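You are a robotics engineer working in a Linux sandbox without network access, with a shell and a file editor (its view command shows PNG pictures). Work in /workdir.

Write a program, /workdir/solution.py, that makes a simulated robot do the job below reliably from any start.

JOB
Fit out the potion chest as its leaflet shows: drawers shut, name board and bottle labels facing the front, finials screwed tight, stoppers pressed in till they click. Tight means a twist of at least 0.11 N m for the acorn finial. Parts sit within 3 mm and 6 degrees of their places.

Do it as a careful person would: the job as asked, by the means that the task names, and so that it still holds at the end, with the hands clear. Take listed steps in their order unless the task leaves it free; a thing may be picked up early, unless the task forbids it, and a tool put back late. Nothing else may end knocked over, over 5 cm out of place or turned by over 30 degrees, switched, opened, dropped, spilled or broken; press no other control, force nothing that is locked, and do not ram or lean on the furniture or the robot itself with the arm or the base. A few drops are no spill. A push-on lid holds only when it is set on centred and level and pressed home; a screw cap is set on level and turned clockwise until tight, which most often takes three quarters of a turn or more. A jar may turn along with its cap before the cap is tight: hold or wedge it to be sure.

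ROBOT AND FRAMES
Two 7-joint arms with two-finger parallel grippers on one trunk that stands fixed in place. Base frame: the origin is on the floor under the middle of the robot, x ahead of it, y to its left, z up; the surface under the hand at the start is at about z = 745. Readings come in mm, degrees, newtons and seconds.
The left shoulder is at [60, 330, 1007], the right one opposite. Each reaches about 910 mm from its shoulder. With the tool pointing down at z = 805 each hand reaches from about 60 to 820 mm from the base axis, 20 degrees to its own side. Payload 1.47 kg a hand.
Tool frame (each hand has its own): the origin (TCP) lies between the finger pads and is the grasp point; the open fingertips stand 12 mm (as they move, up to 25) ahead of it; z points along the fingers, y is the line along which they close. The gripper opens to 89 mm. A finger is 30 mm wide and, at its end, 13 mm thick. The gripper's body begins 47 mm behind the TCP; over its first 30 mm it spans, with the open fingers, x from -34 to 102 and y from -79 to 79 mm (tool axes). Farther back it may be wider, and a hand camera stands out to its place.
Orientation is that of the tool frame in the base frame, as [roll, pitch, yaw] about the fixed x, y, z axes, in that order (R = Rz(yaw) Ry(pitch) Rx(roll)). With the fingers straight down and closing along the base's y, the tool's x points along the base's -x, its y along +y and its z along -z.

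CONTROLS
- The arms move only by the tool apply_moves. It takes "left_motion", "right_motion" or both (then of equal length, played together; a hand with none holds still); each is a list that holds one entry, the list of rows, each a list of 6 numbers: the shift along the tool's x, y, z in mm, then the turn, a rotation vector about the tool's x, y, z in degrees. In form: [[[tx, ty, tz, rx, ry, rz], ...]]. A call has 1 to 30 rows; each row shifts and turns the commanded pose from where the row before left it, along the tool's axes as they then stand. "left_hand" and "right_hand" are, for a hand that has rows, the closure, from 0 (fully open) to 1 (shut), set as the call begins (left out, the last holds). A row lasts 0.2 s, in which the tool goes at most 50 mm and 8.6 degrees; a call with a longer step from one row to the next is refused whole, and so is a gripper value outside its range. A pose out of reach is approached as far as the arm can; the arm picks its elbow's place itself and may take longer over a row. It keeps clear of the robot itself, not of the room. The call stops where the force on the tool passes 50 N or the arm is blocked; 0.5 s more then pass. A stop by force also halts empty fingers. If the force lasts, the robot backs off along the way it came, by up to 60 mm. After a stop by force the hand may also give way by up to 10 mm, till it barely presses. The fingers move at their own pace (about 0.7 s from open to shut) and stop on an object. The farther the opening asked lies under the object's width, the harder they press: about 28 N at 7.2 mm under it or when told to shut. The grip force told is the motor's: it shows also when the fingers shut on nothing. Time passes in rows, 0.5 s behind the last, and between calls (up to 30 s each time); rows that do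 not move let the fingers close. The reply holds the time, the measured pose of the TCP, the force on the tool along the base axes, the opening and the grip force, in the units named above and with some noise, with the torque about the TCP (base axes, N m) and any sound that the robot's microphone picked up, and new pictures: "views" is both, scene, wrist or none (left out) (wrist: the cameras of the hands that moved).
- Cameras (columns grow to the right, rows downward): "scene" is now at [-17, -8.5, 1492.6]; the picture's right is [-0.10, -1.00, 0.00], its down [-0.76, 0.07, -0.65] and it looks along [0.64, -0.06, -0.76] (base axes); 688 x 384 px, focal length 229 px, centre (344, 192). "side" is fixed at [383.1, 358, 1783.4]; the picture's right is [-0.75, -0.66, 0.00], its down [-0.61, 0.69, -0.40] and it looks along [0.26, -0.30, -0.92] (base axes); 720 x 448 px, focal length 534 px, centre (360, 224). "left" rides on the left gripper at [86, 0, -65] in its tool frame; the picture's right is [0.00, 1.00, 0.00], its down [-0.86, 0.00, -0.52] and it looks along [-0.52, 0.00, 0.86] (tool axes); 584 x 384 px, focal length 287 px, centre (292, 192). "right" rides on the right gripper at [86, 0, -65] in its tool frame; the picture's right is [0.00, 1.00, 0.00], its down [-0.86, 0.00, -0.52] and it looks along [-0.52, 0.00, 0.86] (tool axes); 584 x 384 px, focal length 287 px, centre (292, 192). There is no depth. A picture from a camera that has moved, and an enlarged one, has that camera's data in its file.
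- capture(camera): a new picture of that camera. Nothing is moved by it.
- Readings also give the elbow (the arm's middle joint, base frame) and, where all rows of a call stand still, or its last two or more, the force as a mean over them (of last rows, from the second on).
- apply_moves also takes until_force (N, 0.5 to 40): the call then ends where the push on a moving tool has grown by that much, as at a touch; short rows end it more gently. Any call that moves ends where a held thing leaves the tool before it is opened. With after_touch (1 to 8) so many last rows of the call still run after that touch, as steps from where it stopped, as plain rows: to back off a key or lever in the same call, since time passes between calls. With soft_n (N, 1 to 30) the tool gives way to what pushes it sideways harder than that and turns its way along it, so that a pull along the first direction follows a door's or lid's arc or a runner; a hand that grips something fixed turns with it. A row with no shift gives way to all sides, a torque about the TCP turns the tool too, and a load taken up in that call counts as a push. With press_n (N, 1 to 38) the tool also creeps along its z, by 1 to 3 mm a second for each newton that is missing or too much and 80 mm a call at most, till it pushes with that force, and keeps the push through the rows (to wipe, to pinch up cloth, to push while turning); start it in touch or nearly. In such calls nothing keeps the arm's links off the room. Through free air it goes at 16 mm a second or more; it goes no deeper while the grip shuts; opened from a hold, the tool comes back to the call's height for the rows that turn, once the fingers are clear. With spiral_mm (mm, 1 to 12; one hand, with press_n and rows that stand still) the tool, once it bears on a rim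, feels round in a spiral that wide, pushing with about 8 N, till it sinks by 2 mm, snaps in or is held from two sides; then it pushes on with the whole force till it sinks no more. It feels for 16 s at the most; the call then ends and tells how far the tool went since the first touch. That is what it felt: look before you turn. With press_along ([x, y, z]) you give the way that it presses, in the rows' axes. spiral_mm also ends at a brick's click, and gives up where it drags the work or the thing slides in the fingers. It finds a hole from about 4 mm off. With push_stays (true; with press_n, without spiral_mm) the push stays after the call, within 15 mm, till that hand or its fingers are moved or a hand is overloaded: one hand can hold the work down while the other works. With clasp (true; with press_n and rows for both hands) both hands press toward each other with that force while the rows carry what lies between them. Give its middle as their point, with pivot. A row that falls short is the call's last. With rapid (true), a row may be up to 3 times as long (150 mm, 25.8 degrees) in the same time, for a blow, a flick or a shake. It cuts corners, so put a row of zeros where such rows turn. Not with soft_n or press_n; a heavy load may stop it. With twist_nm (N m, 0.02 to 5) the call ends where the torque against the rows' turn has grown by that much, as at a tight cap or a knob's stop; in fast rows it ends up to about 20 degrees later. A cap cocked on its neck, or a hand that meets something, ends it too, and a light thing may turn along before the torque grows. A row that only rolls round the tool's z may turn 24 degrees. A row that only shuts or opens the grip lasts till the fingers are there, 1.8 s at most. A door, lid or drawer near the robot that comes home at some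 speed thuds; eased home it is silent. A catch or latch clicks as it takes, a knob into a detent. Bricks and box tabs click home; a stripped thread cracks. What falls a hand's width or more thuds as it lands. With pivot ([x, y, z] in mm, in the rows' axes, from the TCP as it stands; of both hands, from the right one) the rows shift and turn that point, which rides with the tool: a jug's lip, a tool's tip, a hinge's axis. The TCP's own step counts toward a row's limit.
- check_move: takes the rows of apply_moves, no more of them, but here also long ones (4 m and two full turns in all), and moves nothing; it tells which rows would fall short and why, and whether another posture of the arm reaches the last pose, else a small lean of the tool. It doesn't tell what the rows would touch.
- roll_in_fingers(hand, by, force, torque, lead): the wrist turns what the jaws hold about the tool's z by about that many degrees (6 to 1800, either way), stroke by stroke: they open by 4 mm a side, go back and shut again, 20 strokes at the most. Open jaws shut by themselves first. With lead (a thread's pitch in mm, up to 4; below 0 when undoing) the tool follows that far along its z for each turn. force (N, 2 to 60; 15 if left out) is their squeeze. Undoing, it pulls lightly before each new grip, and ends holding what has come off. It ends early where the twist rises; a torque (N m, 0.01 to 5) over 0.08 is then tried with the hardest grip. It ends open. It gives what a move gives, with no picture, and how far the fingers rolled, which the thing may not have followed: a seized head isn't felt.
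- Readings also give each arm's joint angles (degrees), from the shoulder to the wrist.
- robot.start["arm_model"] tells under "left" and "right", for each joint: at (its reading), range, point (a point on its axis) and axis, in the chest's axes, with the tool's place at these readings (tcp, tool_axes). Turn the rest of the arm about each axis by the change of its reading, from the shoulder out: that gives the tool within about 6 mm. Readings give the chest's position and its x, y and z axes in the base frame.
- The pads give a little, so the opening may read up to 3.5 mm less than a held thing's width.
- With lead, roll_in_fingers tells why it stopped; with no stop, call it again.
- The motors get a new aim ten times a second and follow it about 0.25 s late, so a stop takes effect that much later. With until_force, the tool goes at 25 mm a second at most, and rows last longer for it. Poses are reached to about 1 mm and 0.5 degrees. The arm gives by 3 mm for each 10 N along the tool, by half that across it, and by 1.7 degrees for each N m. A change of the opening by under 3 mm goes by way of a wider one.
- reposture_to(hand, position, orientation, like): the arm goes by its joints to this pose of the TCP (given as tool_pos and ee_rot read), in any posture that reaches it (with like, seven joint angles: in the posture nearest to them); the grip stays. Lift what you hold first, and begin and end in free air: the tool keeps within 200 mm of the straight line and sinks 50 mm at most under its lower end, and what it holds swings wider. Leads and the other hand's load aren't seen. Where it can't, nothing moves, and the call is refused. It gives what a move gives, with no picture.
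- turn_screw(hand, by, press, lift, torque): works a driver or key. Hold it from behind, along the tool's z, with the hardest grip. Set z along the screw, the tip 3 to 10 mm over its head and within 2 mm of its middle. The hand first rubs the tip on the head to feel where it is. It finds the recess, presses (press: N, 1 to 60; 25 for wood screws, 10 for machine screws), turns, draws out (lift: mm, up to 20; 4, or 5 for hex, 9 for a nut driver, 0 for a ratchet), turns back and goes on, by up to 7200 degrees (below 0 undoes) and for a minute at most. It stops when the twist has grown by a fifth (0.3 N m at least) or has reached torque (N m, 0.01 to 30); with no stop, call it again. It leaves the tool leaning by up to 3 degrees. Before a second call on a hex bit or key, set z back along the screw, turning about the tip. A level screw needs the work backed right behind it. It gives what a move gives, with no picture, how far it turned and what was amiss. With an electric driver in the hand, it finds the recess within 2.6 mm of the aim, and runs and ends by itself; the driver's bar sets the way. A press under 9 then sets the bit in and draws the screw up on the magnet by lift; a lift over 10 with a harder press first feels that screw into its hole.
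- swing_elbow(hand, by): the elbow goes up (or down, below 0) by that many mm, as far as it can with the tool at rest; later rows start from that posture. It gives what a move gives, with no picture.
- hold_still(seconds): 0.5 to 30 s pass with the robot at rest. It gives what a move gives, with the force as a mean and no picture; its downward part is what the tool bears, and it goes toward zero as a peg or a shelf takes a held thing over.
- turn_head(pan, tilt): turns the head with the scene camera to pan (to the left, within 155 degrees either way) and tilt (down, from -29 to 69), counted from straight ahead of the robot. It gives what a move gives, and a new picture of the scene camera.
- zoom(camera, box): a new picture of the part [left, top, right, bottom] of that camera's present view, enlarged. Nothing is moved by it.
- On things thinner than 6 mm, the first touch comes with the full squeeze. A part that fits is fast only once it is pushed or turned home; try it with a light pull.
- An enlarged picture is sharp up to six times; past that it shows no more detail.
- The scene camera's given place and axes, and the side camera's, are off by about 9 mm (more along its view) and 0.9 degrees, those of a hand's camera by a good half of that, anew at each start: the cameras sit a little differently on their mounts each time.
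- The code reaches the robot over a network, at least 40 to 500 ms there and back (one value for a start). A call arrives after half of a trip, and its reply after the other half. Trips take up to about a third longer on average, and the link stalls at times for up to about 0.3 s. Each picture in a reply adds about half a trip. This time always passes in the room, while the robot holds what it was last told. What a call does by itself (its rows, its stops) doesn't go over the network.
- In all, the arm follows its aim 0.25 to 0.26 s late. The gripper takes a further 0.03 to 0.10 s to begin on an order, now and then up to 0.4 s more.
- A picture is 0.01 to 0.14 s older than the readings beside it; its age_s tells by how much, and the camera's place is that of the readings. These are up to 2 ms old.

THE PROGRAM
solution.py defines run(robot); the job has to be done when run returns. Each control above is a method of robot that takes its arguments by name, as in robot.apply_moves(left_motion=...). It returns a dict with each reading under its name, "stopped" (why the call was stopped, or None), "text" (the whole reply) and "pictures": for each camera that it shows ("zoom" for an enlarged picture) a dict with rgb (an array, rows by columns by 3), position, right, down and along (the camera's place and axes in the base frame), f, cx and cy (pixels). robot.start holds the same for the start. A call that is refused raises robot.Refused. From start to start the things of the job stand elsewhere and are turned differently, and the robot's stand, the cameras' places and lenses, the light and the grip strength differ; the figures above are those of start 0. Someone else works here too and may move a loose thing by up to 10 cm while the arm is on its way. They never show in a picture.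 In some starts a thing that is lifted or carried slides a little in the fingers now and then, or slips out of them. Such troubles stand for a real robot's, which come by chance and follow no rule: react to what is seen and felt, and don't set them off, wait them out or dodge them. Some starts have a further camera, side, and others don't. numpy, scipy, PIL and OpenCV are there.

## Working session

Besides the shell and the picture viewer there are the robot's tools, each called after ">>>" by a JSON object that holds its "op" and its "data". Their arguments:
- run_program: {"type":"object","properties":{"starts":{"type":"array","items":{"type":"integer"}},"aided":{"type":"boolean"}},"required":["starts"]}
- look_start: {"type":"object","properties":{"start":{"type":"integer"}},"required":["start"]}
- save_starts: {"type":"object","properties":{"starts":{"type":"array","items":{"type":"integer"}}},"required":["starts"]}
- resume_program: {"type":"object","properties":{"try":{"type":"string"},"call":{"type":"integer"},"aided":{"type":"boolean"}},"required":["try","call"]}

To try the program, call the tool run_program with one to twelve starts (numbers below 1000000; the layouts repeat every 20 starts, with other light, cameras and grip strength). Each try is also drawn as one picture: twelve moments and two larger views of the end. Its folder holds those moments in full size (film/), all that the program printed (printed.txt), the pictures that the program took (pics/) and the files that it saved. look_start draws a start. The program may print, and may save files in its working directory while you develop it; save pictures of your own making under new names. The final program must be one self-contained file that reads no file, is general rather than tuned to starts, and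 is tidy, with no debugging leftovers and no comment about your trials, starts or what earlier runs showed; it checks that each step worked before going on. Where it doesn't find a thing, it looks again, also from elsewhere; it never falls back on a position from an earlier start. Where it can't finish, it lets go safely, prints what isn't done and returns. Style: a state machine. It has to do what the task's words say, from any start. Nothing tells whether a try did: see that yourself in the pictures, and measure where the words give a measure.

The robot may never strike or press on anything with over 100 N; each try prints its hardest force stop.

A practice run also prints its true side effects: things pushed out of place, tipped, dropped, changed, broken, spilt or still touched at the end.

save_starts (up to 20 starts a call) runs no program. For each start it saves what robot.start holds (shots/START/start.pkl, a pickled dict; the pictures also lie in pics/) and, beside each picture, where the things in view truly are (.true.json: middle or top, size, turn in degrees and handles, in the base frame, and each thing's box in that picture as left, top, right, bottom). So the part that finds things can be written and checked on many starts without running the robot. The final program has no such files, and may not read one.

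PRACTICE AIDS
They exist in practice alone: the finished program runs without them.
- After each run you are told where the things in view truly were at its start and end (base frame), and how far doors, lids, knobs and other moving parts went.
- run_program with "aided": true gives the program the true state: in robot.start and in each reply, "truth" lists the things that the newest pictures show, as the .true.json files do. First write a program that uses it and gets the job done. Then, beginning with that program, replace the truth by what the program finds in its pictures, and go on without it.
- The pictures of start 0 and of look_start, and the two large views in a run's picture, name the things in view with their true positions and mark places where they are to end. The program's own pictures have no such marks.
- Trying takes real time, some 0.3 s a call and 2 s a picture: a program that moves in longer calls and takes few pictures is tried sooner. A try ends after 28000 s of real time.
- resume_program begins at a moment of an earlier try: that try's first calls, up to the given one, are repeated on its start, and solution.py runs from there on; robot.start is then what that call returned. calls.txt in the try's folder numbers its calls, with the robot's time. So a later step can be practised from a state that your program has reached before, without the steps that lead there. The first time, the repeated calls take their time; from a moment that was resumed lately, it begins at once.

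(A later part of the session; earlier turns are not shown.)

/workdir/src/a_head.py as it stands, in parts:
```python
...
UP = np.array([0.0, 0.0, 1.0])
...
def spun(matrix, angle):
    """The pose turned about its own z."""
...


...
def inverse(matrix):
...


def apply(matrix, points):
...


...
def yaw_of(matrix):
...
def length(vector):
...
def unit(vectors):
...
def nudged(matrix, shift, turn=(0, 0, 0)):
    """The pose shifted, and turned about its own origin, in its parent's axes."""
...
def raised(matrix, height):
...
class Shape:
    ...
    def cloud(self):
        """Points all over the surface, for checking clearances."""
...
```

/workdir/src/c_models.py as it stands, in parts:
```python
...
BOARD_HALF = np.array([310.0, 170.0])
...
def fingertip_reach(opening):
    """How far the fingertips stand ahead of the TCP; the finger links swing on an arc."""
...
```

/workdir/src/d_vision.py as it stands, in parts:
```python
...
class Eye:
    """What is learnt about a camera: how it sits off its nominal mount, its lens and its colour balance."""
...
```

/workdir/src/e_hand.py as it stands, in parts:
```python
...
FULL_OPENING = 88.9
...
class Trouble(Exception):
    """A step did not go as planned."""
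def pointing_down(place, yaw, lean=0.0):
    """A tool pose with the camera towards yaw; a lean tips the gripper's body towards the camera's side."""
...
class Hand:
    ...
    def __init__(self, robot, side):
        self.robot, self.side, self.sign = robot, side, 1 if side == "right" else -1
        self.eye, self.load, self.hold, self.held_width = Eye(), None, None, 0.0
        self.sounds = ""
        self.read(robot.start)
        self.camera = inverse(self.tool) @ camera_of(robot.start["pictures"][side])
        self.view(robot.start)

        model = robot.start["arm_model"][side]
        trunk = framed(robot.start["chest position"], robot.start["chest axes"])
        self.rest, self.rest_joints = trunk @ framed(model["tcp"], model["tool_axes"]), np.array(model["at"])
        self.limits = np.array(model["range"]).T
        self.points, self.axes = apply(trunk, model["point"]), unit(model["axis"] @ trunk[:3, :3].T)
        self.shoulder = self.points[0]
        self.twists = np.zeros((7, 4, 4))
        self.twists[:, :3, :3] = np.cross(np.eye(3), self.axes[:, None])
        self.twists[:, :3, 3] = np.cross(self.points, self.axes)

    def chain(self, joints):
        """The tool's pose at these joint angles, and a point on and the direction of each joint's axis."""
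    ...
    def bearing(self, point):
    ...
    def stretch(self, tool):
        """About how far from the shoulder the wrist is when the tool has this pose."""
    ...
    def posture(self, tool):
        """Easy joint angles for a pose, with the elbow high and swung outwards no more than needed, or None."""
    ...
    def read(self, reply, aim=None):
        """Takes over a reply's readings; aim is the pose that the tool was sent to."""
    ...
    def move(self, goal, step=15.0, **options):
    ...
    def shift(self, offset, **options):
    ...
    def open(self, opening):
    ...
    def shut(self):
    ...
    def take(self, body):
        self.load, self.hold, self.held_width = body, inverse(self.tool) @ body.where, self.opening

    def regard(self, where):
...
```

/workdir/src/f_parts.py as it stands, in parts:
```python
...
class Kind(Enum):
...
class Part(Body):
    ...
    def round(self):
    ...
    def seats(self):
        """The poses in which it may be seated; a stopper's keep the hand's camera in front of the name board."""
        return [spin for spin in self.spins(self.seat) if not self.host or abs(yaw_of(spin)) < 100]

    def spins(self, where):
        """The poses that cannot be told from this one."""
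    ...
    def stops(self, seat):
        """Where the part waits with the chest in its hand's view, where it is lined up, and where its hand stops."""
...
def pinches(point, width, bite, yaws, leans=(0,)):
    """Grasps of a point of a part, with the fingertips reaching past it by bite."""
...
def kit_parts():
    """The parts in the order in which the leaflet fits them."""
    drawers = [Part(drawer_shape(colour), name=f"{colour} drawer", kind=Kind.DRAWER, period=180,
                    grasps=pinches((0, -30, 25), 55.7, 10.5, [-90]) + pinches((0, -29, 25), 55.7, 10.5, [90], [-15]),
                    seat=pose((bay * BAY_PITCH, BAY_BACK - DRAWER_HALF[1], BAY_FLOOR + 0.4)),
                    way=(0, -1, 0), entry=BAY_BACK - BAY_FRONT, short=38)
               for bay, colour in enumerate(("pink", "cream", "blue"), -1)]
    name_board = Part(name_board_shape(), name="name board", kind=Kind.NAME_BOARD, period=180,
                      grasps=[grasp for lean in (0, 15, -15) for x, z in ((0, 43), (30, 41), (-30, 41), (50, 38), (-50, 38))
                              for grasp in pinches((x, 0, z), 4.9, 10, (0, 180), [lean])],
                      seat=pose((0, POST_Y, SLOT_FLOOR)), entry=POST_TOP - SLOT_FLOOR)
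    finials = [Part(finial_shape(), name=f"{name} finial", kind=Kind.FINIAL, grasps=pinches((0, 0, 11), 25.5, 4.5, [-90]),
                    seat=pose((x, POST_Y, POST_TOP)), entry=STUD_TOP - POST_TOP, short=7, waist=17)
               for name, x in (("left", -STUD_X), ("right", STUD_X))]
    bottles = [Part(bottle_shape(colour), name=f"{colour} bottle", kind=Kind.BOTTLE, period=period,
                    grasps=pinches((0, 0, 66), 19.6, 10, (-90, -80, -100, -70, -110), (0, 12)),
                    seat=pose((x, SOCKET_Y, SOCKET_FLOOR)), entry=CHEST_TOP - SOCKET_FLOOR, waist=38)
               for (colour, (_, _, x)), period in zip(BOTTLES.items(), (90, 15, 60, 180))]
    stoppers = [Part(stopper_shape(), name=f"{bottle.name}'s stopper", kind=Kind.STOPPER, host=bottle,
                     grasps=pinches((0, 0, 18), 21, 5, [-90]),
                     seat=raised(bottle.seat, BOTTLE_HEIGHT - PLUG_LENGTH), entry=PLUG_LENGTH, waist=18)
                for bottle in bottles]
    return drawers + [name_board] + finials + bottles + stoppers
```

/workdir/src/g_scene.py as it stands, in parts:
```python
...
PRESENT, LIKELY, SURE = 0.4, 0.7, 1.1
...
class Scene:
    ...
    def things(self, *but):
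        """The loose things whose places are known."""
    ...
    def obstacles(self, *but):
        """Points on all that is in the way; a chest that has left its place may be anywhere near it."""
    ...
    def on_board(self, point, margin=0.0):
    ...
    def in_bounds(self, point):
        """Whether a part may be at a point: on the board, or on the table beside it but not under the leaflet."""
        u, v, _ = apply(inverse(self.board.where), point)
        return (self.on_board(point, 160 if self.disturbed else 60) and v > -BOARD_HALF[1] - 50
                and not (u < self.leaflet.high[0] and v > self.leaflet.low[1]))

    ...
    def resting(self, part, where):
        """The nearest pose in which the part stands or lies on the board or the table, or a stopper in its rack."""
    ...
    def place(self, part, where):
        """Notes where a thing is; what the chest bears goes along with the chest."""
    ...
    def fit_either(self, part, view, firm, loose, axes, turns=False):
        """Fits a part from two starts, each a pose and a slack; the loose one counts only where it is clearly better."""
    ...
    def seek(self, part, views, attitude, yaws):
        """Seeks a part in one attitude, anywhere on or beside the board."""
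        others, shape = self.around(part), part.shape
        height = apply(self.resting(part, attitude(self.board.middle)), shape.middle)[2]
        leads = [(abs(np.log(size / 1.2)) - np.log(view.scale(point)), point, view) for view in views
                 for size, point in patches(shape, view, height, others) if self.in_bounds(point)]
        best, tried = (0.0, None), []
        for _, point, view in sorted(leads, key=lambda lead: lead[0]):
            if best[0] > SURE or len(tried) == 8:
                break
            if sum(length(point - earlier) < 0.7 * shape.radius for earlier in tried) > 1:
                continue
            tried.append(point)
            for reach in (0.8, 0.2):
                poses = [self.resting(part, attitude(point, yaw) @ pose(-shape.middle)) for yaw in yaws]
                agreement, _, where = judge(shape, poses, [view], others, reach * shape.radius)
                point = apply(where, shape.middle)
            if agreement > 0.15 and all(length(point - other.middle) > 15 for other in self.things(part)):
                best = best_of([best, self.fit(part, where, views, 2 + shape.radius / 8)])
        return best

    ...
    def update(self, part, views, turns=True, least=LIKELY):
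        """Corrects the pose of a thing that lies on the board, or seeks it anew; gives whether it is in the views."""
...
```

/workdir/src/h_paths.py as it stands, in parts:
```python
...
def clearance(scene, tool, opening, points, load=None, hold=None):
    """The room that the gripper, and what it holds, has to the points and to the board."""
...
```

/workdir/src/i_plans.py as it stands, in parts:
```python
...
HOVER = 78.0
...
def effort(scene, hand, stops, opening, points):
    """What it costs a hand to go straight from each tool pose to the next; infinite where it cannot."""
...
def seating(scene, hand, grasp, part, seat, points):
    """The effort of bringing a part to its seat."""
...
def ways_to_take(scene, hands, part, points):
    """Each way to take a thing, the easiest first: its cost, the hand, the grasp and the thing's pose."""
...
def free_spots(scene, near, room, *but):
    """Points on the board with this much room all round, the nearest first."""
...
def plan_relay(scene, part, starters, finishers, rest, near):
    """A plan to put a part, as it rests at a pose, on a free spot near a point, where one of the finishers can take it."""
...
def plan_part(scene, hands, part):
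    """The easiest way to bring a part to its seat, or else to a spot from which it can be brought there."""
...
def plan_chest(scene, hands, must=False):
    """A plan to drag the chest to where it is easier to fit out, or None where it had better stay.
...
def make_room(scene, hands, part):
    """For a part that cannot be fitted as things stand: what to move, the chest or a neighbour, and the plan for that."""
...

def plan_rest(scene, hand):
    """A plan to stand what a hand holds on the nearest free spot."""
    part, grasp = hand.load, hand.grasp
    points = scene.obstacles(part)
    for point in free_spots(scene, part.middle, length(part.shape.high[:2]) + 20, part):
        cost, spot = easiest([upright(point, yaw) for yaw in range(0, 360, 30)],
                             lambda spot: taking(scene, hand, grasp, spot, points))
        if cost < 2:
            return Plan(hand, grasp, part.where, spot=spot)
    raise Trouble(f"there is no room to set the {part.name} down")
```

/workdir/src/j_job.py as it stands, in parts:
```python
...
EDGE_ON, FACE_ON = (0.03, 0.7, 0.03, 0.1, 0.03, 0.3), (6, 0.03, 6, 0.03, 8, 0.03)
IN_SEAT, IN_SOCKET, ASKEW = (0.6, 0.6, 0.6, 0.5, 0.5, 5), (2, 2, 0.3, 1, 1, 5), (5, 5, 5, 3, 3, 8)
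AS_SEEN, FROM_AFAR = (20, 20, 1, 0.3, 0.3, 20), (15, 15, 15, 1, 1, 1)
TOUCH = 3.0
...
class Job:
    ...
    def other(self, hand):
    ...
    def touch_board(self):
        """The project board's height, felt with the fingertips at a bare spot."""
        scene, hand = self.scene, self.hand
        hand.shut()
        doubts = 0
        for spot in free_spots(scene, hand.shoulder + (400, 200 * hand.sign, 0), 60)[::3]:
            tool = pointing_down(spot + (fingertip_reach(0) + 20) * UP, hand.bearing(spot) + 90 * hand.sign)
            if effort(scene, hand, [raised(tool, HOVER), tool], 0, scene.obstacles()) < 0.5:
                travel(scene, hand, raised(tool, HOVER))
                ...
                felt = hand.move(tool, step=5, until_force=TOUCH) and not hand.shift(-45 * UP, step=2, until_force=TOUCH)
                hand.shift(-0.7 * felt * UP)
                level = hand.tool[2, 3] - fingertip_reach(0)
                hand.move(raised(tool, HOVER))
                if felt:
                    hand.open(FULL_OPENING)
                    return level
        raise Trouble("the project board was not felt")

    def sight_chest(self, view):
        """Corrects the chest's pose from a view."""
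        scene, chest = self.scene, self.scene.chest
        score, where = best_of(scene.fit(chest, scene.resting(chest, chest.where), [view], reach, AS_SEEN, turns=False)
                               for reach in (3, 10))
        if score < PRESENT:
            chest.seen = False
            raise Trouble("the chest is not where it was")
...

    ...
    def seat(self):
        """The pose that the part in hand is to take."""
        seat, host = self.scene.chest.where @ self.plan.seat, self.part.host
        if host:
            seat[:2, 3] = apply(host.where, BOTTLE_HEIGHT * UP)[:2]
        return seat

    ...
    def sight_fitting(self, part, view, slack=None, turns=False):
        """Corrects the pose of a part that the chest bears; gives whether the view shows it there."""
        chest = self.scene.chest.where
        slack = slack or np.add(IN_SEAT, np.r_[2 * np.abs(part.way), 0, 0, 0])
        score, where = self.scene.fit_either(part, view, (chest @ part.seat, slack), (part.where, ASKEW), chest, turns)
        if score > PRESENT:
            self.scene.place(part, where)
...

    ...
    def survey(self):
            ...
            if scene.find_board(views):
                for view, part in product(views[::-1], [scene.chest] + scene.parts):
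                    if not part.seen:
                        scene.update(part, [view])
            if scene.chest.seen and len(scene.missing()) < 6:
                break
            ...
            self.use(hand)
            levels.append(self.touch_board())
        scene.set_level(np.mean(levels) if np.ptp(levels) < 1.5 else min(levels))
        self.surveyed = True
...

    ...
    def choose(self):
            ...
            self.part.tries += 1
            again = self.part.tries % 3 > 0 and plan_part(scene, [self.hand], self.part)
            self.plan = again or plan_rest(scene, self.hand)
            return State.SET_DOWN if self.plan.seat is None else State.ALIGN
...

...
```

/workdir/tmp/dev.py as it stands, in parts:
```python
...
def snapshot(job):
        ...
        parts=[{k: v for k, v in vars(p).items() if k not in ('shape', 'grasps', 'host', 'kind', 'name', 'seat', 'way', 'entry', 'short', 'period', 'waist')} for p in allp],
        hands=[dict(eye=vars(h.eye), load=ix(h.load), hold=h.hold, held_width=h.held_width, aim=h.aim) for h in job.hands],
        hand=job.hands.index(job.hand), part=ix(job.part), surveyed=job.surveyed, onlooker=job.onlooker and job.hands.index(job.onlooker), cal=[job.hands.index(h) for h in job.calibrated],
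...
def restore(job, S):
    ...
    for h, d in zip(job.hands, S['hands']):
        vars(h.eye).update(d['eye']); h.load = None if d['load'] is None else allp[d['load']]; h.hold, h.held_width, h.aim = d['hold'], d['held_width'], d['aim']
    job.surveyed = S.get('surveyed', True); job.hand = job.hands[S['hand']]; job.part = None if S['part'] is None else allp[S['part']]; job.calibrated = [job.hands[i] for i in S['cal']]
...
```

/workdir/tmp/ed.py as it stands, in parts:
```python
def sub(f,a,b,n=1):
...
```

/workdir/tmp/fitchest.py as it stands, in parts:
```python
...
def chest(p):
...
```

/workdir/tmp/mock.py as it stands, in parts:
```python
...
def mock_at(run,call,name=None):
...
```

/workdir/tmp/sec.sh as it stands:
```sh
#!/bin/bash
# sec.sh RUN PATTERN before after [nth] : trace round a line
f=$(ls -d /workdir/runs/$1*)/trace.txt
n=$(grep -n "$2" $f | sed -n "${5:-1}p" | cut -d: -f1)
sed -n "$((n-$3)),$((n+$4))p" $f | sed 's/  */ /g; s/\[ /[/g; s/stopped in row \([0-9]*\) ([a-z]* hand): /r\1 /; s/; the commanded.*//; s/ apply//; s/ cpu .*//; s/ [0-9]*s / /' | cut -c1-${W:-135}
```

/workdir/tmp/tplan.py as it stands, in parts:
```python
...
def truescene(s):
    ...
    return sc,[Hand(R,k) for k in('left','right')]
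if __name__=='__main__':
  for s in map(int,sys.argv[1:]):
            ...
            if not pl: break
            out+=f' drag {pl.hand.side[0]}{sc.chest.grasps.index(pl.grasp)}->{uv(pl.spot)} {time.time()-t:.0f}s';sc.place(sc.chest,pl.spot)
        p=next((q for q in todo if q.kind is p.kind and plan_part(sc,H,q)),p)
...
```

```bash
cd /workdir/tmp; cat > t26.py <<'E'
from mock import *
def why(job,part):
    sc=job.scene;H=job.hands;pts=sc.obstacles(part)
    b=inverse(sc.board.where);print(part.name,part.where[:3,3],apply(b,part.where[:3,3]),'chest',(b@sc.chest.where)[:2,3],yaw_of(b@sc.chest.where))
    w=ways_to_take(sc,H,part,pts);print(' ways',[(round(c,2),h.side,round(yaw_of(s))) for c,h,g,s in w])
    for h in H:
        for g in part.grasps[:2]:
            out=[]
            for seat in part.seats:
                tools=[s@g.tool for s in part.stops(sc.chest.where@seat)]
                J=[h.posture(t) for t in tools]
                out.append((round(yaw_of(seat)),round(seating(sc,h,g,part,seat,pts),1),[None if j is None else round(j[6]) for j in J],round(min(clearance(sc,t,g.width+8,pts) for t in tools),1),round(max(h.stretch(t) for t in tools))))
            print(' ',h.side,out)
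job,st=mock_at('032_start89',239,'CHOOSE');why(job,job.scene.parts[5])
job,st=mock_at('032_start99',499,'CHOOSE');why(job,job.scene.parts[13])
job,st=mock_at('032_start87',8,'CHOOSE');sc=job.scene;hand=job.hands[0]
print([(p.name,apply(inverse(sc.board.where),p.middle)[:2].round()) for p in sc.things()])
for spot in free_spots(sc, hand.shoulder + (400, 200 * hand.sign, 0), 60):
    tool = pointing_down(spot + (fingertip_reach(0) + 20) * UP, hand.bearing(spot) + 90 * hand.sign)
    print(spot.round(),round(effort(sc, hand, [raised(tool, HOVER), tool], 0, sc.obstacles()),2),end='; ')
E
python t26.py | sed 's/np.float64//g; s/array//g; s/  */ /g'
```

```text
right finial [561.96 56.57 754.19] [-112.79 104.06 0.04] chest [139.29 104. ] 0.22076046820758255
 ways []
 left [(0, inf, [None, None, None], (8.5), 796), (30, inf, [None, None, None], (7.0), 796), (60, inf, [None, None, None], (14.0), 796), (90, inf, [None, None, None], (15.9), 796), (120, inf, [None, None, None], (14.7), 796), (150, inf, [None, None, None], (7.2), 796), (180, inf, [None, None, None], (8.5), 796), (-150, inf, [None, None, None], (7.0), 796), (-120, inf, [None, None, None], (14.0), 796), (-90, inf, [None, None, None], (15.9), 796), (-60, inf, [None, None, None], (14.7), 796), (-30, inf, [None, None, None], (7.2), 796)]
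 right [(0, (0.9), [-161, -160, -160], (8.5), 539), (30, (1.0), [152, 152, 152], (7.0), 539), (60, (0.1), [122, 122, 122], (14.0), 539), (90, (0.0), [92, 92, 92], (15.9), 539), (120, (0.0), [62, 62, 62], (14.7), 539), (150, (0.6), [32, 32, 32], (7.2), 539), (180, (0.4), [2, 2, 2], (8.5), 539), (-150, (0.6), [-28, -28, -28], (7.0), 539), (-120, (0.0), [-58, -58, -58], (14.0), 539), (-90, (0.0), [-88, -88, -88], (15.9), 539), (-60, (0.1), [-118, -118, -118], (14.7), 539), (-30, (0.9), [-148, -148, -148], (7.2), 539)]
red bottle's stopper [ 282.92 -178.76 756.56] [ 111.18 -135.04 2.5 ] chest [157.71 90.83] -0.7210021236843336
 ways [((1.03), 'left', 28), ((1.03), 'right', 118), ((1.03), 'left', -2), ((1.03), 'right', 148), ((1.03), 'left', 58), ((1.03), 'right', 88), ((1.04), 'right', 178), ((1.04), 'left', -32), ((1.04), 'left', 88), ((1.04), 'right', 58), ((1.06), 'right', -152), ((1.06), 'left', -62), ((1.08), 'left', 118), ((1.08), 'right', 28), ((1.14), 'right', -122), ((1.14), 'left', -92), ((1.18), 'left', 148), ((1.19), 'right', -2), ((1.3), 'right', -92), ((1.31), 'left', -122), ((1.39), 'left', 178), ((1.4), 'right', -32), ((1.42), 'right', -62), ((1.48), 'left', -152)]
 left [(0, inf, [None, None, None], (5.4), 712), (30, inf, [None, None, None], (0.0), 712), (60, inf, [None, None, None], (0.0), 712), (90, inf, [None, None, None], (0.0), 712), (-90, inf, [None, None, None], (0.0), 712), (-60, inf, [None, None, None], (0.0), 712), (-30, inf, [None, None, None], (0.8), 712)]
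 right [(0, inf, [-166, None, None], (5.4), 408), (30, inf, [154, 154, 154], (0.0), 408), (60, inf, [124, 124, 124], (0.0), 408), (90, inf, [94, 94, 94], (0.0), 408), (-90, inf, [-86, -86, -86], (0.0), 408), (-60, inf, [-116, -116, -116], (0.0), 408), (-30, inf, [-146, -146, -146], (0.8), 408)]
[('chest', ([115., 100.])), ('pink drawer', ([-152., -109.])), ('cream drawer', ([ -44., -104.])), ('blue drawer', ([-233., -99.])), ('name board', ([297., 258.])), ('left finial', ([-40., 30.])), ('right finial', ([-33., 97.])), ('purple bottle', ([-180., 23.])), ('teal bottle', ([-111., 50.])), ('orange bottle', ([-251., 46.])), ('red bottle', ([-100., -15.])), ("purple bottle's stopper", ([ 53., -141.])), ("teal bottle's stopper", ([ 173., -138.])), ("orange bottle's stopper", ([ 113., -139.])), ("red bottle's stopper", ([ 232., -136.]))]
[ 440. -311. 754.] inf; [ 420. -310. 754.] inf; [ 439. -331. 754.] inf; [ 419. -330. 754.] inf; [ 459. -332. 754.] inf; [ 479. -333. 754.] inf; [ 499. -334. 754.] inf; [ 519. -335. 754.] inf; [ 438. -351. 754.] inf; [ 418. -350. 754.] inf; [ 458. -352. 754.] inf; [ 478. -353. 754.] inf; [ 498. -354. 754.] inf; [ 518. -355. 754.] inf; [ 538. -356. 754.] inf; [ 558. -358. 754.] inf; 
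```

```bash
cd /workdir; W=170 tmp/sec.sh 032_start94 "slipped" 1 52 | grep -v "repos\|chest 1"| cut -c1-150; echo; W=170 tmp/sec.sh 032_start83 "does not sit" 15 1| grep -v repos; echo; W=170 tmp/sec.sh 032_start82 "not where" 6 8| grep -v repos
```

```text
 TROUBLE the purple bottle's stopper slipped out of the fingers
== RECOVER call 394 purple bottle's stopper right
395 r [413.4 -132.7 928.7] F [-0.3 0.3 -1.1] w 12.1 J7 -91.8 
== CHOOSE call 395 purple bottle's stopper right
== SEARCH call 395 purple bottle's stopper right
396 r [413.4 -132.7 928.7] F [0.2 0.8 0.2] w 88.9 J7 -91.8 
398 capture right 
 fit purple bottle's stopper 0.75 [1.06 0.76 -0. ] [-0. -0. 0.31] @ [325. -112.6 767.45] 0.3
 fit purple bottle's stopper 1.22 [1.33 -0. -0.96] [0. 3.02 -0. ] @ [327.62 -115.39 764.6 ] 12.0
== CHOOSE call 398 purple bottle's stopper right
== APPROACH call 398 purple bottle's stopper right
401 l [330.9 490. 1097.4] F [-0.3 -0.3 0.3] w 28.7 J7 -130.3 
404 capture left 
 fit purple bottle's stopper 1.44 [0.31 -0. 0.91] [-0. 3.33 -0. ] @ [327.74 -114.43 764.6 ] 8.7
== GRASP call 404 purple bottle's stopper left
405 l [325.8 -106.9 860.7] F [-0.1 0.8 1. ] w 28.7 J7 -27.4 
406 l [326.7 -107.8 782.4] F [0.4 0.2 -0.3] w 28.7 J7 -29.8 3.0 
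407 capture left [('cork stopper', [328.0, -115.0, 765.0], -171.0, 90)] 
 fit purple bottle's stopper 0.90 [0.31 -0. -0.05] [0. -0.66 0. ] @ [328.06 -114.44 764.6 ] 9.3
408 l [327.1 -106.6 782.3] F [-0.3 1.8 0.1] w 28.7 J7 -29.9 
409 l [327.1 -106.7 782.3] F [0. 0.3 0.2] w 20.4 J7 -29.9 
== LIFT call 409 purple bottle's stopper left
410 l [326.6 -107.6 861.8] F [-0.1 -0.1 -0.4] w 20.4 J7 -28.1 12 
411 capture left [('cork stopper', [328.0, -115.0, 844.0], -166.0, 91)] 
 fit purple bottle's stopper 0.81 [0.2 0.05 0.29] [-0.05 -0.01 0. ] @ [327.91 -114.71 843.85] 9.3
 fit purple bottle's stopper 0.58 [0.11 1.39 1.22] [6.89 -0.12 -0. ] @ [327.66 -113.82 842.51] 9.4
 hold [-0.3 -0.2 -0. ] [0. 0.05 -0.01] true-est [0.32 -0.05 -0.1 ] 91 90
== ALIGN call 411 purple bottle's stopper left
413 capture left [('cork stopper', [507.0, -155.0, 927.0], -47.0, 1)] 
 fit purple bottle's stopper 0.74 [-0.02 0.01 0.07] [-0.03 0.02 -0. ] @ [506.93 -154.4 926.88] -150.0
 fit purple bottle's stopper 0.76 [0.04 -0.39 -0.25] [-0.87 0.39 -0.08] @ [506.68 -154.08 926.56] -150.0
 hold [-0.07 0.02 -0. ] [-0. 0.03 0.02] true-est [-0.21 -0.23 0.52] 1 0
 fit purple bottle 1.73 [0.52 0.12 -0.3 ] [-0.4 -0.01 -0.91] @ [507.13 -154.9 853.02] -90.8
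 fit purple bottle 1.72 [0.51 -0.14 -0.65] [-0.69 -0.03 1.66] @ [507.19 -154.94 852.99] -90.6
414 l [497.9 -139. 934.3] F [-0.2 0. 0.6] w 20.4 J7 14.2 
415 l [498.8 -139.6 913.2] F [0.5 0.4 0.4] w 20.4 J7 12.7 3.0 
416 capture left [('purple potio', [507.0, -155.0, 853.0], -92.0, 0), ('cork stopper', [508.0, -155.0, 906.0], -47.0, 1)] 
 fit purple bottle's stopper 0.39 [0.04 -0.01 -0.03] [-0.01 0. -0. ] @ [507.79 -155.12 906.05] -150.0
 fit purple bottle's stopper 0.33 [0.08 -0.44 -0.76] [5.09 -0.01 0.02] @ [507.54 -154.76 905.32] -150.0
 TROUBLE the purple bottle's stopper does not sit in the fingers as it did
== RECOVER call 416 purple bottle's stopper left
417 l [499.2 -139.5 974.7] F [0. 0.5 0.7] w 20.4 J7 17.5 12 
== CHOOSE call 417 purple bottle's stopper left

146 r [507.6 -348.4 881.9] F [0. 0.3 -0.1] w 0.0 J7 -5.8 
148 r [448.1 -350.3 799.8] F [0.3 -0.2 0.4] w 0.0 J7 -9.9 3.0 
149 r [491.6 -349.2 802.1] F [-0.2 -0.3 0.9] w 0.0 J7 -8.5 4.0 
150 r [496.6 -348.7 801.1] F [-0.8 0.6 0.9] w 0.0 J7 -8.4 4.0 ['r9 TOUCH
151 r [486.5 -350.3 801.1] F [0.1 0.5 0. ] w 0.0 J7 -10.0 
152 r [484.8 -350.3 878.9] F [-0.6 0.9 0.3] w 0.0 J7 -6.7 
== CHECK call 152 blue drawer right
153 r [484.8 -350.2 878.7] F [-0.1 -0.6 0.1] w 88.5 J7 -6.7 
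155 capture right 
 fit chest 1.44 [0.36 -0.68 0.98] [0.3 0.03 -0.02] @ [574.36 -281.43 855.53] -88.5
 fit chest 1.44 [0.36 -0.68 0.98] [0.3 0.03 -0.02] @ [574.36 -281.43 855.53] -88.5
 fit blue drawer 1.33 [-0.16 -0.38 -0.26] [-0.03 -0.14 -0.47] @ [566.97 -347.71 790.48] -89.0
 fit blue drawer 1.43 [-3.46 0.19 -2.08] [-1.57 0.11 3.58] @ [567.46 -344.39 788.67] -84.9
 TROUBLE the blue drawer does not sit in its place
== RECOVER call 155 blue drawer right

== APPROACH call 172 name board right
173 r [437.3 -258.7 898.8] F [0. 0.1 -0.3] w 29.1 J7 -145.6 
176 capture right 
 fit name board -0.81 [37.88 -1.99 0. ] [0. 0. -0.03] @ [209.22 191.65 774.22] -90.2
 TROUBLE the name board is not where it was
== RECOVER call 176 name board right
177 r [211.3 229.3 880.6] F [0.2 0.3 -0.4] w 40.8 J7 -15.2 
== CHOOSE call 177 name board right
== SEARCH call 177 name board right
180 l [329.9 489.8 1097. ] F [0.4 0.3 -0.5] w 88.8 J7 -130.4 
```

```bash
cd /workdir; n=$(grep -n "== ALIGN.*right finial" runs/032_start98/trace.txt | head -1 | cut -d: -f1); sed -n "$((n-6)),$((n+34))p" runs/032_start98/trace.txt | grep -v repos | sed 's/  */ /g; s/stopped in row \([0-9]*\) ([a-z]* hand): /r\1 /; s/; the commanded.*//; s/ apply//' | cut -c1-160; echo ...; grep TOUCH runs/032_start98/trace.txt | awk '$1>262 && $1<335' | sed 's/  */ /g' | cut -c1-70; W=170 tmp/sec.sh 032_start98 "does not go" 0 34| grep -v "repos\|chest 1"; echo;  W=170 tmp/sec.sh 032_start99 "does not sit" 14 22| grep -v "repos"
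```

```text
== LIFT call 261 right finial right cpu 91
262 722s r [643.4 62.5 865.1] F [ 1. 0.1 -0.8] w 26.0 J7 -10.3 12 
263 capture right [('acorn finial', [643.0, 63.0, 850.0], 86.0, 0)] 
 fit right finial 1.25 [ 0.23 -0.1 0. ] [-0.03 0. -0. ] @ [643.14 62.3 850. ] 133.5
 fit right finial 1.27 [ 0.22 0.09 -0.19] [-0.55 0.06 0.01] @ [643.02 62.16 849.81] 133.6
 hold [ 0.1 -0.23 -0. ] [-0. 0.03 0. ] true-est [ 0.38 -0.6 0. ] 0 0
== ALIGN call 263 right finial right cpu 91
268 capture right [('acorn finial', [619.0, -214.0, 997.0], 101.0, 0)] 
 fit chest 1.21 [ 0.08 0.09 -1.18] [-0.29 0.18 0. ] @ [ 583.11 -116.93 853.52] -91.4
 fit chest 1.24 [ 0.02 0.16 -1.22] [-0.48 0.17 -0.19] @ [ 583.19 -116.88 853.48] -91.6
 fit right finial 1.27 [-0.03 -0.02 0. ] [-0.03 0. -0. ] @ [ 618.99 -214.39 997.3 ] 148.7
 fit right finial 1.29 [-0.03 0.45 -0.39] [-2.33 0.04 -0.19] @ [ 618.76 -214.81 996.91] 148.6
 hold [ 0.02 0.03 -0. ] [-0. 0.03 0. ] true-est [ 0.34 -0.2 0.3 ] 0 0
269 732s r [ 619.2 -215.2 1009.7] F [-0.2 0. -0.1] w 26.0 J7 -47.5 
270 734s r [ 618.9 -215.9 988.7] F [1.1 0.7 0.4] w 26.0 J7 -47.6 3.0 
271 capture right [('acorn finial', [619.0, -216.0, 974.0], 101.0, 1)] 
 fit chest 1.10 [ 0.86 0.18 -1.76] [-0.3 0.22 0.15] @ [ 582.51 -117.42 852.95] -91.5
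 fit chest 0.94 [ 0.86 0.16 -1.84] [-0.44 0.27 -0.03] @ [ 582.49 -117.41 852.86] -91.6
 fit right finial 1.22 [ 0.01 -0.05 -0. ] [-0.02 0. -0. ] @ [ 618.67 -216.12 973.9 ] 148.2
 fit right finial 1.18 [-0.01 0.6 -0.54] [-2.94 0.02 -0.17] @ [ 618.34 -216.68 973.37] 148.1
 hold [ 0.05 -0.01 0. ] [-0. 0.02 0. ] true-est [ 0.28 0.22 -0.1 ] 1 1
== INSERT call 271 right finial right cpu 92
272 736s r [ 618.7 -216.5 986.9] F [ 0.5 0.6 -0.1] w 26.0 J7 -48.5 
273 737s r [ 619.1 -215.5 982. ] F [0.4 0.7 0.8] w 26.0 J7 -48.4 4.0 ['r5 TOUCH
274 739s r [ 617.8 -216.2 985.4] F [-0.8 0. 1. ] w 26.0 J7 -47.8 
275 740s r [ 617.7 -216.3 988.2] F [ 0. 0. -0.6] w 26.0 J7 -47.8 
276 741s r [ 619. -215.5 987.8] F [ 1.1 0.2 -0.9] w 26.0 J7 -48.0 
277 742s r [ 617.3 -215.1 987.2] F [ 0.4 -0.2 0.8] w 26.0 J7 -48.1 
278 744s r [ 616.9 -216.5 982. ] F [ 0.4 -0.2 -0.5] w 26.0 J7 -48.2 4.0 ['r6 TOUCH
279 746s r [ 618. -215.6 985.8] F [-0.9 0. -0.2] w 26.0 J7 -47.5 
280 747s r [ 618. -215.4 988. ] F [ 0.3 0.3 -0.4] w 26.0 J7 -47.5 
281 748s r [ 618.1 -216.6 987.4] F [-0.1 0.5 -0.8] w 26.0 J7 -48.2 
282 749s r [ 617. -216.3 987.7] F [ 0.4 0.5 -0.2] w 26.0 J7 -48.1 
283 750s r [ 616.9 -216. 986.4] F [-0.1 0. -1. ] w 26.0 J7 -47.5 
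284 750s r [ 617.7 -217.9 986.6] F [-0.1 -0.3 -0.7] w 26.0 J7 -48.3 
285 751s r [ 617.6 -215.8 987.3] F [ 0. -0.2 -0.2] w 26.0 J7 -48.0 
286 752s r [ 617.2 -217.2 986.3] F [0. 0.1 0.1] w 26.0 J7 -48.0 
...
273 737s apply r [ 619.1 -215.5 982. ] F [0.4 0.7 0.8] w 26.0 J7 -48.4
278 744s apply r [ 616.9 -216.5 982. ] F [ 0.4 -0.2 -0.5] w 26.0 J7 -4
287 754s apply r [ 617.7 -216.5 982. ] F [ 0.6 -0.1 1. ] w 26.0 J7 -47
291 759s apply r [ 618.8 -217.7 986.9] F [-0.1 -0.1 0.6] w 26.0 J7 -48
294 762s apply r [ 619.8 -216.6 986.8] F [-1.1 0.9 0.2] w 26.0 J7 -48.
298 766s apply r [ 621. -215.4 986.9] F [-0.2 -0.5 0.2] w 26.0 J7 -47.
301 769s apply r [ 618.8 -215. 986.9] F [-0.3 0.3 0.4] w 26.0 J7 -48.0
305 773s apply r [ 616.9 -215.5 985.7] F [-1.3 -2.8 1.1] w 26.0 J7 -47
310 778s apply r [ 616.3 -217.2 982.2] F [2.6 0.4 0.4] w 26.0 J7 -47.9
313 784s apply r [ 615.7 -217.7 982.2] F [-2.1 -0.3 0.3] w 26.0 J7 -48
319 789s apply r [ 619.4 -218.5 986.3] F [-0.2 -0.2 0.7] w 26.0 J7 -47
325 794s apply r [ 620.4 -217.3 987. ] F [0.7 0.2 0.2] w 26.0 J7 -48.3
332 801s apply r [ 621.5 -215.5 986.8] F [-0.2 -0.5 0.7] w 26.0 J7 -48
 TROUBLE the right finial does not go in
== RECOVER call 346 right finial right
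347 r [618.9 -213.8 1046.7] F [-0.5 -0.1 -1. ] w 26.0 J7 -47.8 12 
== CHOOSE call 347 right finial right
== ALIGN call 347 right finial right
349 capture right [('acorn finial', [619.0, -216.0, 995.0], 100.0, 1)] 
 fit right finial 1.25 [0.06 -0.5 -0. ] [0.03 0. -0. ] @ [618.68 -216.11 995. ] 148.5
 fit right finial 1.21 [0.05 0.19 -0.58] [-0.97 0.05 -0.23] @ [618.32 -216.7 994.43] 148.3
 hold [0.5 -0.05 0. ] [-0. -0.03 0. ] true-est [0.26 0.22 -0. ] 1 0
350 r [616.9 -220.4 1010.7] F [0.7 -0.1 -1.1] w 26.0 J7 -47.3 
351 r [617.3 -219.9 988.7] F [-0.4 0.1 -0.6] w 26.0 J7 -47.2 3.0 
352 capture right [('acorn finial', [617.0, -220.0, 974.0], 99.0, 1)] 
 fit right finial 1.26 [0.02 -0.1 -0. ] [0.02 0. -0. ] @ [617.18 -219.52 973.6 ] 147.7
 fit right finial 1.25 [0.04 0.7 -0.68] [-1.21 0.07 -0.19] @ [616.73 -220.19 972.92] 147.5
 hold [0.1 -0.02 0. ] [-0. -0.02 0. ] true-est [-0.5 0.09 -0.4 ] 1 0
== INSERT call 352 right finial right
353 r [617.3 -219.9 987.6] F [-0.4 0.7 0.3] w 26.0 J7 -47.2 
354 r [617.4 -219.6 982.1] F [0.1 0.8 0.7] w 26.0 J7 -47.4 4.0 ['r8 TOUCH
355 r [617.4 -219.6 982.1] F [0.1 1.2 1. ] w 26.0 J7 -47.4 4.0 ['r3 TOUCH
356 r [617.4 -219.6 982.1] F [-0.2 0.1 1. ] w 26.0 J7 -47.4 4.0 ['r3 TOUCH
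357 r [617.4 -219.7 982.1] F [0.4 0.8 0.7] w 26.0 J7 -47.4 4.0 ['r3 TOUCH
358 r [617.3 -219.7 982. ] F [-0.7 1.2 0.5] w 26.0 J7 -47.4 4.0 ['r3 TOUCH
== SCREW call 358 right finial right
359 roll_ r [617.4 -219.6 980.5] F [0.2 -0.5 -0.5] w 39.0 J7 129.7 ['fingers rolled: 720.0', 'strokes: 5']
360 roll_ r [617.4 -219.9 979.9] F [0. 0.2 0.2] w 39.5 J7 130.4 ['fingers rolled: 720.0', 'strokes: 5']
361 roll_ r [617.2 -219.7 978.4] F [-0.2 0. -0.7] w 38.2 J7 66.6 ['fingers rolled: 673.0', 'strokes: 6', 'stopped: the twist at the wrist rose to the torque asked for']
362 r [616.9 -219.9 1028. ] F [-0.1 0.1 0.2] w 38.2 J7 66.7 
== CHECK call 362 right finial right
363 r [617.1 -219.9 1028.4] F [-0.3 -0.8 -0.1] w 88.7 J7 66.7 

== SCREW call 258 right finial right
259 roll_ r [551.2 -316.8 980. ] F [0.4 -0.1 0.8] w 39.1 J7 120.6 ['fingers rolled: 720.0', 'strokes: 5']
260 roll_ r [550.1 -317.2 978.9] F [-0.7 -0.2 0.4] w 38.7 J7 121.1 ['fingers rolled: 720.0', 'strokes: 5']
261 roll_ r [550. -317.4 976.6] F [-0.2 0.3 -0.2] w 39.9 J7 121.2 ['fingers rolled: 720.0', 'strokes: 5']
262 roll_ r [550.3 -317.7 976.5] F [0.8 0.1 -0.6] w 39.5 J7 -38.1 ['fingers rolled: 12.0', 'strokes: 2', 'stopped: the twist at the wrist rose to the torque asked for']
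263 r [549.9 -316.8 1025.9] F [0.3 0.8 -1. ] w 39.5 J7 -38.1 
== CHECK call 263 right finial right
264 r [550.1 -317. 1026.4] F [-0.4 -0.4 -0.1] w 88.8 J7 -38.1 
266 capture right 
 fit chest 1.52 [0.69 -0.22 0.51] [-0.03 -0.14 0.49] @ [510.71 -220.15 855.07] -88.8
 fit chest 1.52 [0.69 -0.22 0.49] [-0.03 -0.14 0.49] @ [510.71 -220.15 855.06] -88.8
 fit right finial 1.37 [0.29 0.38 0.43] [-0.05 0.04 0.49] @ [550.96 -316.89 961.2 ] -88.3
 fit right finial 1.50 [-4.15 -0.61 -3.47] [-0.23 -2.42 -0.25] @ [554.5 -318.09 957.31] 150.9
 TROUBLE the right finial does not sit in its place
== RECOVER call 266 right finial right
== CHOOSE call 266 right finial right
== APPROACH call 266 right finial right
267 r [515.5 -305.3 1049.6] F [-0.1 1. 0.7] w 36.9 J7 -152.1 
269 capture right 
 fit chest 0.85 [-1.02 0.83 -0.18] [-0. 0.06 0.17] @ [511.48 -219.35 854.38] -88.7
 fit chest 0.84 [-1.29 0.82 -0.37] [0.01 0.03 0.16] @ [511.46 -219.09 854.2 ] -88.7
== GRASP call 269 right finial right
270 r [555.4 -317.2 1049.1] F [0.5 -0.3 -0.2] w 36.9 J7 89.9 
271 r [556.4 -317.9 971.4] F [-0.2 0.3 -0.4] w 36.9 J7 89.6 3.0 
272 capture right [('acorn finial', [552.0, -317.0, 961.0], -119.0, 0)] 
 fit right finial 0.93 [-4.03 6.11 -0.3 ] [-0.28 0.21 8.1 ] @ [551.37 -311.48 956.3 ] 9.2
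273 r [552.8 -311.1 970. ] F [-0.1 -0.6 -0.1] w 36.9 J7 82.1 
274 r [551.2 -311.8 971. ] F [0.2 0. -0.6] w 36.9 J7 82.1 
275 r [551.3 -311.8 971. ] F [1. 0.3 -0.7] w 25.9 J7 82.1 
== SCREW call 275 right finial right
276 roll_ r [551.1 -312.5 970.1] F [-0.1 0.2 -0.6] w 39.1 J7 101.6 ['fingers rolled: 11.0', 'strokes: 2', 'stopped: the twist at the wrist rose to the torque asked for']
277 r [551.7 -312.4 1021.8] F [-0.5 0.1 0.3] w 39.1 J7 101.6 
== CHECK call 277 right finial right
278 r [551.3 -312.9 1021.5] F [-0.1 0.2 -0.8] w 88.6 J7 101.5 
```

```bash
cd /workdir/tmp; python - <<'E'
from ed import sub
# 1 feeling the board
sub('j_job.py','''        """The project board's height, felt with the fingertips at a bare spot."""
        scene, hand = self.scene, self.hand
        hand.shut()
        doubts = 0
        for spot in free_spots(scene, hand.shoulder + (400, 200 * hand.sign, 0), 60)[::3]:
            tool = pointing_down(spot + (fingertip_reach(0) + 20) * UP, hand.bearing(spot) + 90 * hand.sign)
''','''        """The project board's height, felt with the fingertips at a bare spot, or None."""
        scene, hand = self.scene, self.hand
        hand.shut()
        doubts, level = 0, None
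        for spot in chain(*(free_spots(scene, hand.shoulder + (400, 200 * hand.sign, 0), room)[::3] for room in (60, 42))):
            tool = pointing_down(spot + (fingertip_reach(0) + 20) * UP, hand.bearing(spot) + 90 * hand.sign)
''')
sub('j_job.py','''                hand.shift(-0.7 * felt * UP)
                level = hand.tool[2, 3] - fingertip_reach(0)
                hand.move(raised(tool, HOVER))
                if felt:
                    hand.open(FULL_OPENING)
                    return level
        raise Trouble("the project board was not felt")
''','''                if felt:
                    hand.shift(-0.7 * UP)
                    level = hand.tool[2, 3] - fingertip_reach(0)
                hand.move(raised(tool, HOVER))
                if felt:
                    break
        hand.open(FULL_OPENING)
        return level
''')
sub('j_job.py','''            levels.append(self.touch_board())
''','''            levels += filter(None, [self.touch_board()])
        if not levels:
            raise Trouble("the project board was not felt")
''')
# 2 survey
sub('j_job.py','''                for view, part in product(views[::-1], [scene.chest] + scene.parts):
                    if not part.seen:
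                        scene.update(part, [view])
''','''                for least, view, part in product((SURE, LIKELY), views[::-1], [scene.chest] + scene.parts):
                    if not part.seen:
                        scene.update(part, [view], least=least)
''')
sub('g_scene.py','''        return (self.on_board(point, 160 if self.disturbed else 60) and v > -BOARD_HALF[1] - 50
''','''        return (self.on_board(point, 160 if self.disturbed else 20) and v > -BOARD_HALF[1] - 50
''')
sub('g_scene.py','''            if agreement > 0.15 and all(length(point - other.middle) > 15 for other in self.things(part)):
''','''            vacant = all(length(point - other.middle) > 15 for other in self.things(part))
            if agreement > 0.15 and vacant and self.in_bounds(point):
''')
# 3 grasps and seats
sub('f_parts.py','''        return [spin for spin in self.spins(self.seat) if not self.host or abs(yaw_of(spin)) < 100]
''','''        angles = (0, 10, -10, 20, 30, -30, -20, 60, -60)
        return [spun(self.seat, angle) for angle in angles] if self.host else self.spins(self.seat)
''')
sub('f_parts.py','''kind=Kind.FINIAL, grasps=pinches((0, 0, 11), 25.5, 4.5, [-90]),
''','''kind=Kind.FINIAL,
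                    grasps=pinches((0, 0, 11), 25.5, 4.5, [-90]) + pinches((0, 0, 19), 24.5, 3.5, [-90]),
''')
sub('f_parts.py','''grasps=pinches((0, 0, 18), 21, 5, [-90]),''','''grasps=pinches((0, 0, 18), 21, 5, [-90]) + pinches((0, 0, 18), 20.5, 2.5, [-90]),''')
# 4
sub('j_job.py','''        if score < PRESENT:
            raise Trouble(f"the {part.name} does not sit in the fingers as it did")''','''        if score < PRESENT / 2:
            raise Trouble(f"the {part.name} does not sit in the fingers as it did")''')
# 6
sub('j_job.py','''        chest = self.scene.chest.where
        slack = slack or np.add(IN_SEAT, np.r_[2 * np.abs(part.way), 0, 0, 0])
        score, where = self.scene.fit_either(part, view, (chest @ part.seat, slack), (part.where, ASKEW), chest, turns)
''','''        chest, out = self.scene.chest.where, np.r_[np.abs(part.way), 0, 0, 0]
        firm, loose = slack or IN_SEAT + 2 * out, 6 * out + (IN_SEAT if part.kind is Kind.DRAWER else ASKEW)
        score, where = self.scene.fit_either(part, view, (chest @ part.seat, firm), (part.where, loose), chest, turns)
''')
sub('j_job.py','(5, 5, 5, 3, 3, 8)\n','(0.6, 0.6, 0.6, 3, 3, 8)\n')
# 7
sub('j_job.py','''        """The pose that the part in hand is to take."""
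        seat, host = self.scene.chest.where @ self.plan.seat, self.part.host
        if host:
''','''        """The pose that the part in hand is to take; from above, its height is better known by touch than by sight."""
        seat, host = self.scene.chest.where @ self.plan.seat, self.part.host
        if self.part.kind is not Kind.DRAWER:
            seat[2, 3] = self.scene.level + self.plan.seat[2, 3]
        if host:
''')
# 5
s=open('../src/i_plans.py').read()
a=s.index('def plan_rest')
s=s[:a]+'''def plan_rest(scene, hand):
    """A plan to put what a hand holds on a free spot nearby, the same way up as it was taken."""
    part, way = hand.load, (hand, hand.grasp)
    plan = plan_relay(scene, part, [(0.0, *way, part.where)], [way], scene.resting(part, hand.origin), part.middle)
    if not plan:
        raise Trouble(f"there is no room to set the {part.name} down")
    return plan
'''
open('../src/i_plans.py','w').write(s)
sub('e_hand.py','''        self.eye, self.load, self.hold, self.held_width = Eye(), None, None, 0.0
        self.sounds = ""
''','''        self.eye, self.sounds = Eye(), ""
        self.load, self.origin, self.hold, self.held_width = None, None, None, 0.0
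''')
sub('e_hand.py','''        self.load, self.hold, self.held_width = body, inverse(self.tool) @ body.where, self.opening
''','''        """Notes that the fingers hold a body: where it was taken, its pose in the tool's axes and its width."""
        self.load, self.origin, self.hold, self.held_width = body, body.where, inverse(self.tool) @ body.where, self.opening
''')
sub('j_job.py','''            again = self.part.tries % 3 > 0 and plan_part(scene, [self.hand], self.part)
''','''            regrasp = self.part.tries % 3 == 0 and self.part.kind is not Kind.NAME_BOARD
            again = not regrasp and plan_part(scene, [self.hand], self.part)
''')
d=open('dev.py').read()
d=d.replace("hold=h.hold, held_width","hold=h.hold, origin=h.origin, held_width").replace("h.hold, h.held_width, h.aim = d['hold']","h.origin = d.get('origin'); h.hold, h.held_width, h.aim = d['hold']")
open('dev.py','w').write(d)
E
sed -n '/def choose/,/def approach/p' ../src/j_job.py | head -24
cat > t27.py <<'E'
"Monte Carlo: the planner through whole jobs with a mover and noise"
from tplan import *
def vacant(sc,p,W):
    pts=sc.obstacles(p);own=apply(W,p.shape.cloud[::3]);near=pts[np.linalg.norm(pts[:,:2]-W[:2,3],axis=1)<p.shape.radius+30]
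    return all(sc.on_board(c,-3) for c in apply(W,p.shape.corners[::4])) and (not len(near) or cdist(own[:,:2],near[:,:2]).min()>2.5)
def solve(sc,H,p,rng):
    out=''
    for i in range(8):
        step=[q for q in sc.parts if not q.done and q.kind is p.kind]
        drag=plan_chest(sc,H) if p.kind in(Kind.DRAWER,Kind.NAME_BOARD) else None
        plans=chain([(sc.chest,drag)],((q,plan_part(sc,H,q)) for q in step))
        q,pl=next((e for e in plans if e[1]),None) or make_room(sc,H,step[0])
        if not pl: return out+f' {step[0].name} FAIL',False
        q.tries+=1
        if pl.seat is not None:
            q.in_chest=q.seat;q.done=True;sc.place(q,sc.chest.where@q.seat)
            if q is p: return out,True
        elif q is sc.chest:
            d=unit(pl.spot[:3,3]-q.where[:3,3]);sc.place(q,nudged(pl.spot,-rng.uniform(0,7)*d+rng.normal(0,1,3)*(1,1,0),rng.normal(0,1.2)*UP));out+=' D'
        else: sc.place(q,pl.spot);out+=' >' if q is p else f' [{q.name[:6]}]'
    return out+f' {p.name} LOOP',False
def state(sc): return [(p.where,p.in_chest,p.done,p.tries) for p in [sc.chest]+sc.parts]
def back(sc,S):
    for p,s in zip([sc.chest]+sc.parts,S): p.where,p.in_chest,p.done,p.tries=s
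if __name__=='__main__':
 seed=int(sys.argv[1])
 for s in map(int,sys.argv[2:]):
    rng=np.random.default_rng(seed*100+s);sc,H=truescene(s);t=time.time();line=f'{s}:'
    sc.place(sc.chest,nudged(sc.chest.where,rng.normal(0,1,3)*(1,1,0)))
    while todo:=[p for p in sc.parts if not p.done]:
        p=todo[0];S=state(sc)
        for k in range(1 if p.kind in(Kind.DRAWER,) else 0 if p.kind is Kind.NAME_BOARD else 3):
            for _ in range(200):
                a=rng.uniform(0,2*np.pi);W=nudged(p.where,rng.uniform(30,100)*np.array([np.cos(a),np.sin(a),0]),rng.uniform(-40,40)*UP);W[2,3]=sc.level
                if vacant(sc,p,W): break
            else: continue
            sc.place(p,W);S1=state(sc);o,ok=solve(sc,H,p,rng)
            if not ok: line+=f'\n   moved {p.name} to {apply(inverse(sc.board.where),W[:3,3])[:2].round()}:{o}';pickle.dump((s,S1,sc.parts.index(p)),open(f'fail_{seed}_{s}_{sc.parts.index(p)}_{k}.pkl','wb'))
            elif '[' in o or 'D' in o: line+=f' ({sc.parts.index(p)}{o})'
            back(sc,S)
        o,ok=solve(sc,H,p,rng);line+=o
        if not ok: pickle.dump((s,S,sc.parts.index(p)),open(f'fail_{seed}_{s}_x.pkl','wb'));break
        sc.place(sc.chest,nudged(sc.chest.where,rng.normal(0,.4,3)*(1,1,0),rng.normal(0,.2)*UP))
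    print(line,f'{time.time()-t:.0f}s',flush=True)
E
(timeout 2400 python t27.py 1 0 1 2 3 4 5 6 7 8 9 > a.txt 2>&1 &) ; timeout 2400 python t27.py 1 10 11 12 13 14 15 16 17 18 19 > b.txt 2>&1; cat a.txt b.txt
```

```text
    def choose(self):
        """Picks the leaflet's next part, or the chest where that has to be moved first, and plans for it."""
        scene = self.scene
        waiting = [part for part in scene.parts if not part.done]
        if len(self.calibrated) < 2:
            return State.CALIBRATE if self.surveyed else State.SURVEY
        if scene.missing():
            return State.SEARCH
        if not waiting:
            return State.INSPECT
        step = [part for part in waiting if part.kind is waiting[0].kind]
        if self.hand.load:
            self.part.tries += 1
            regrasp = self.part.tries % 3 == 0 and self.part.kind is not Kind.NAME_BOARD
            again = not regrasp and plan_part(scene, [self.hand], self.part)
            self.plan = again or plan_rest(scene, self.hand)
            return State.SET_DOWN if self.plan.seat is None else State.ALIGN
        ajar = [part for part in step if part.kind is Kind.DRAWER and part.in_chest is not None]
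        if ajar:
            self.part, self.plan = ajar[0], plan_push(scene, self.hands, ajar[0])
        else:
            drag = plan_chest(scene, self.hands) if step[0].kind in (Kind.DRAWER, Kind.NAME_BOARD) else None
            plans = chain([(scene.chest, drag)], ((part, plan_part(scene, self.hands, part)) for part in step))
            self.part, self.plan = next((entry for entry in plans if entry[1]), None) or make_room(scene, self.hands, step[0])
Still running in the background as job /tmp/bash_jobs.1000/d7f323c6c9f0 (pid 3740).
```

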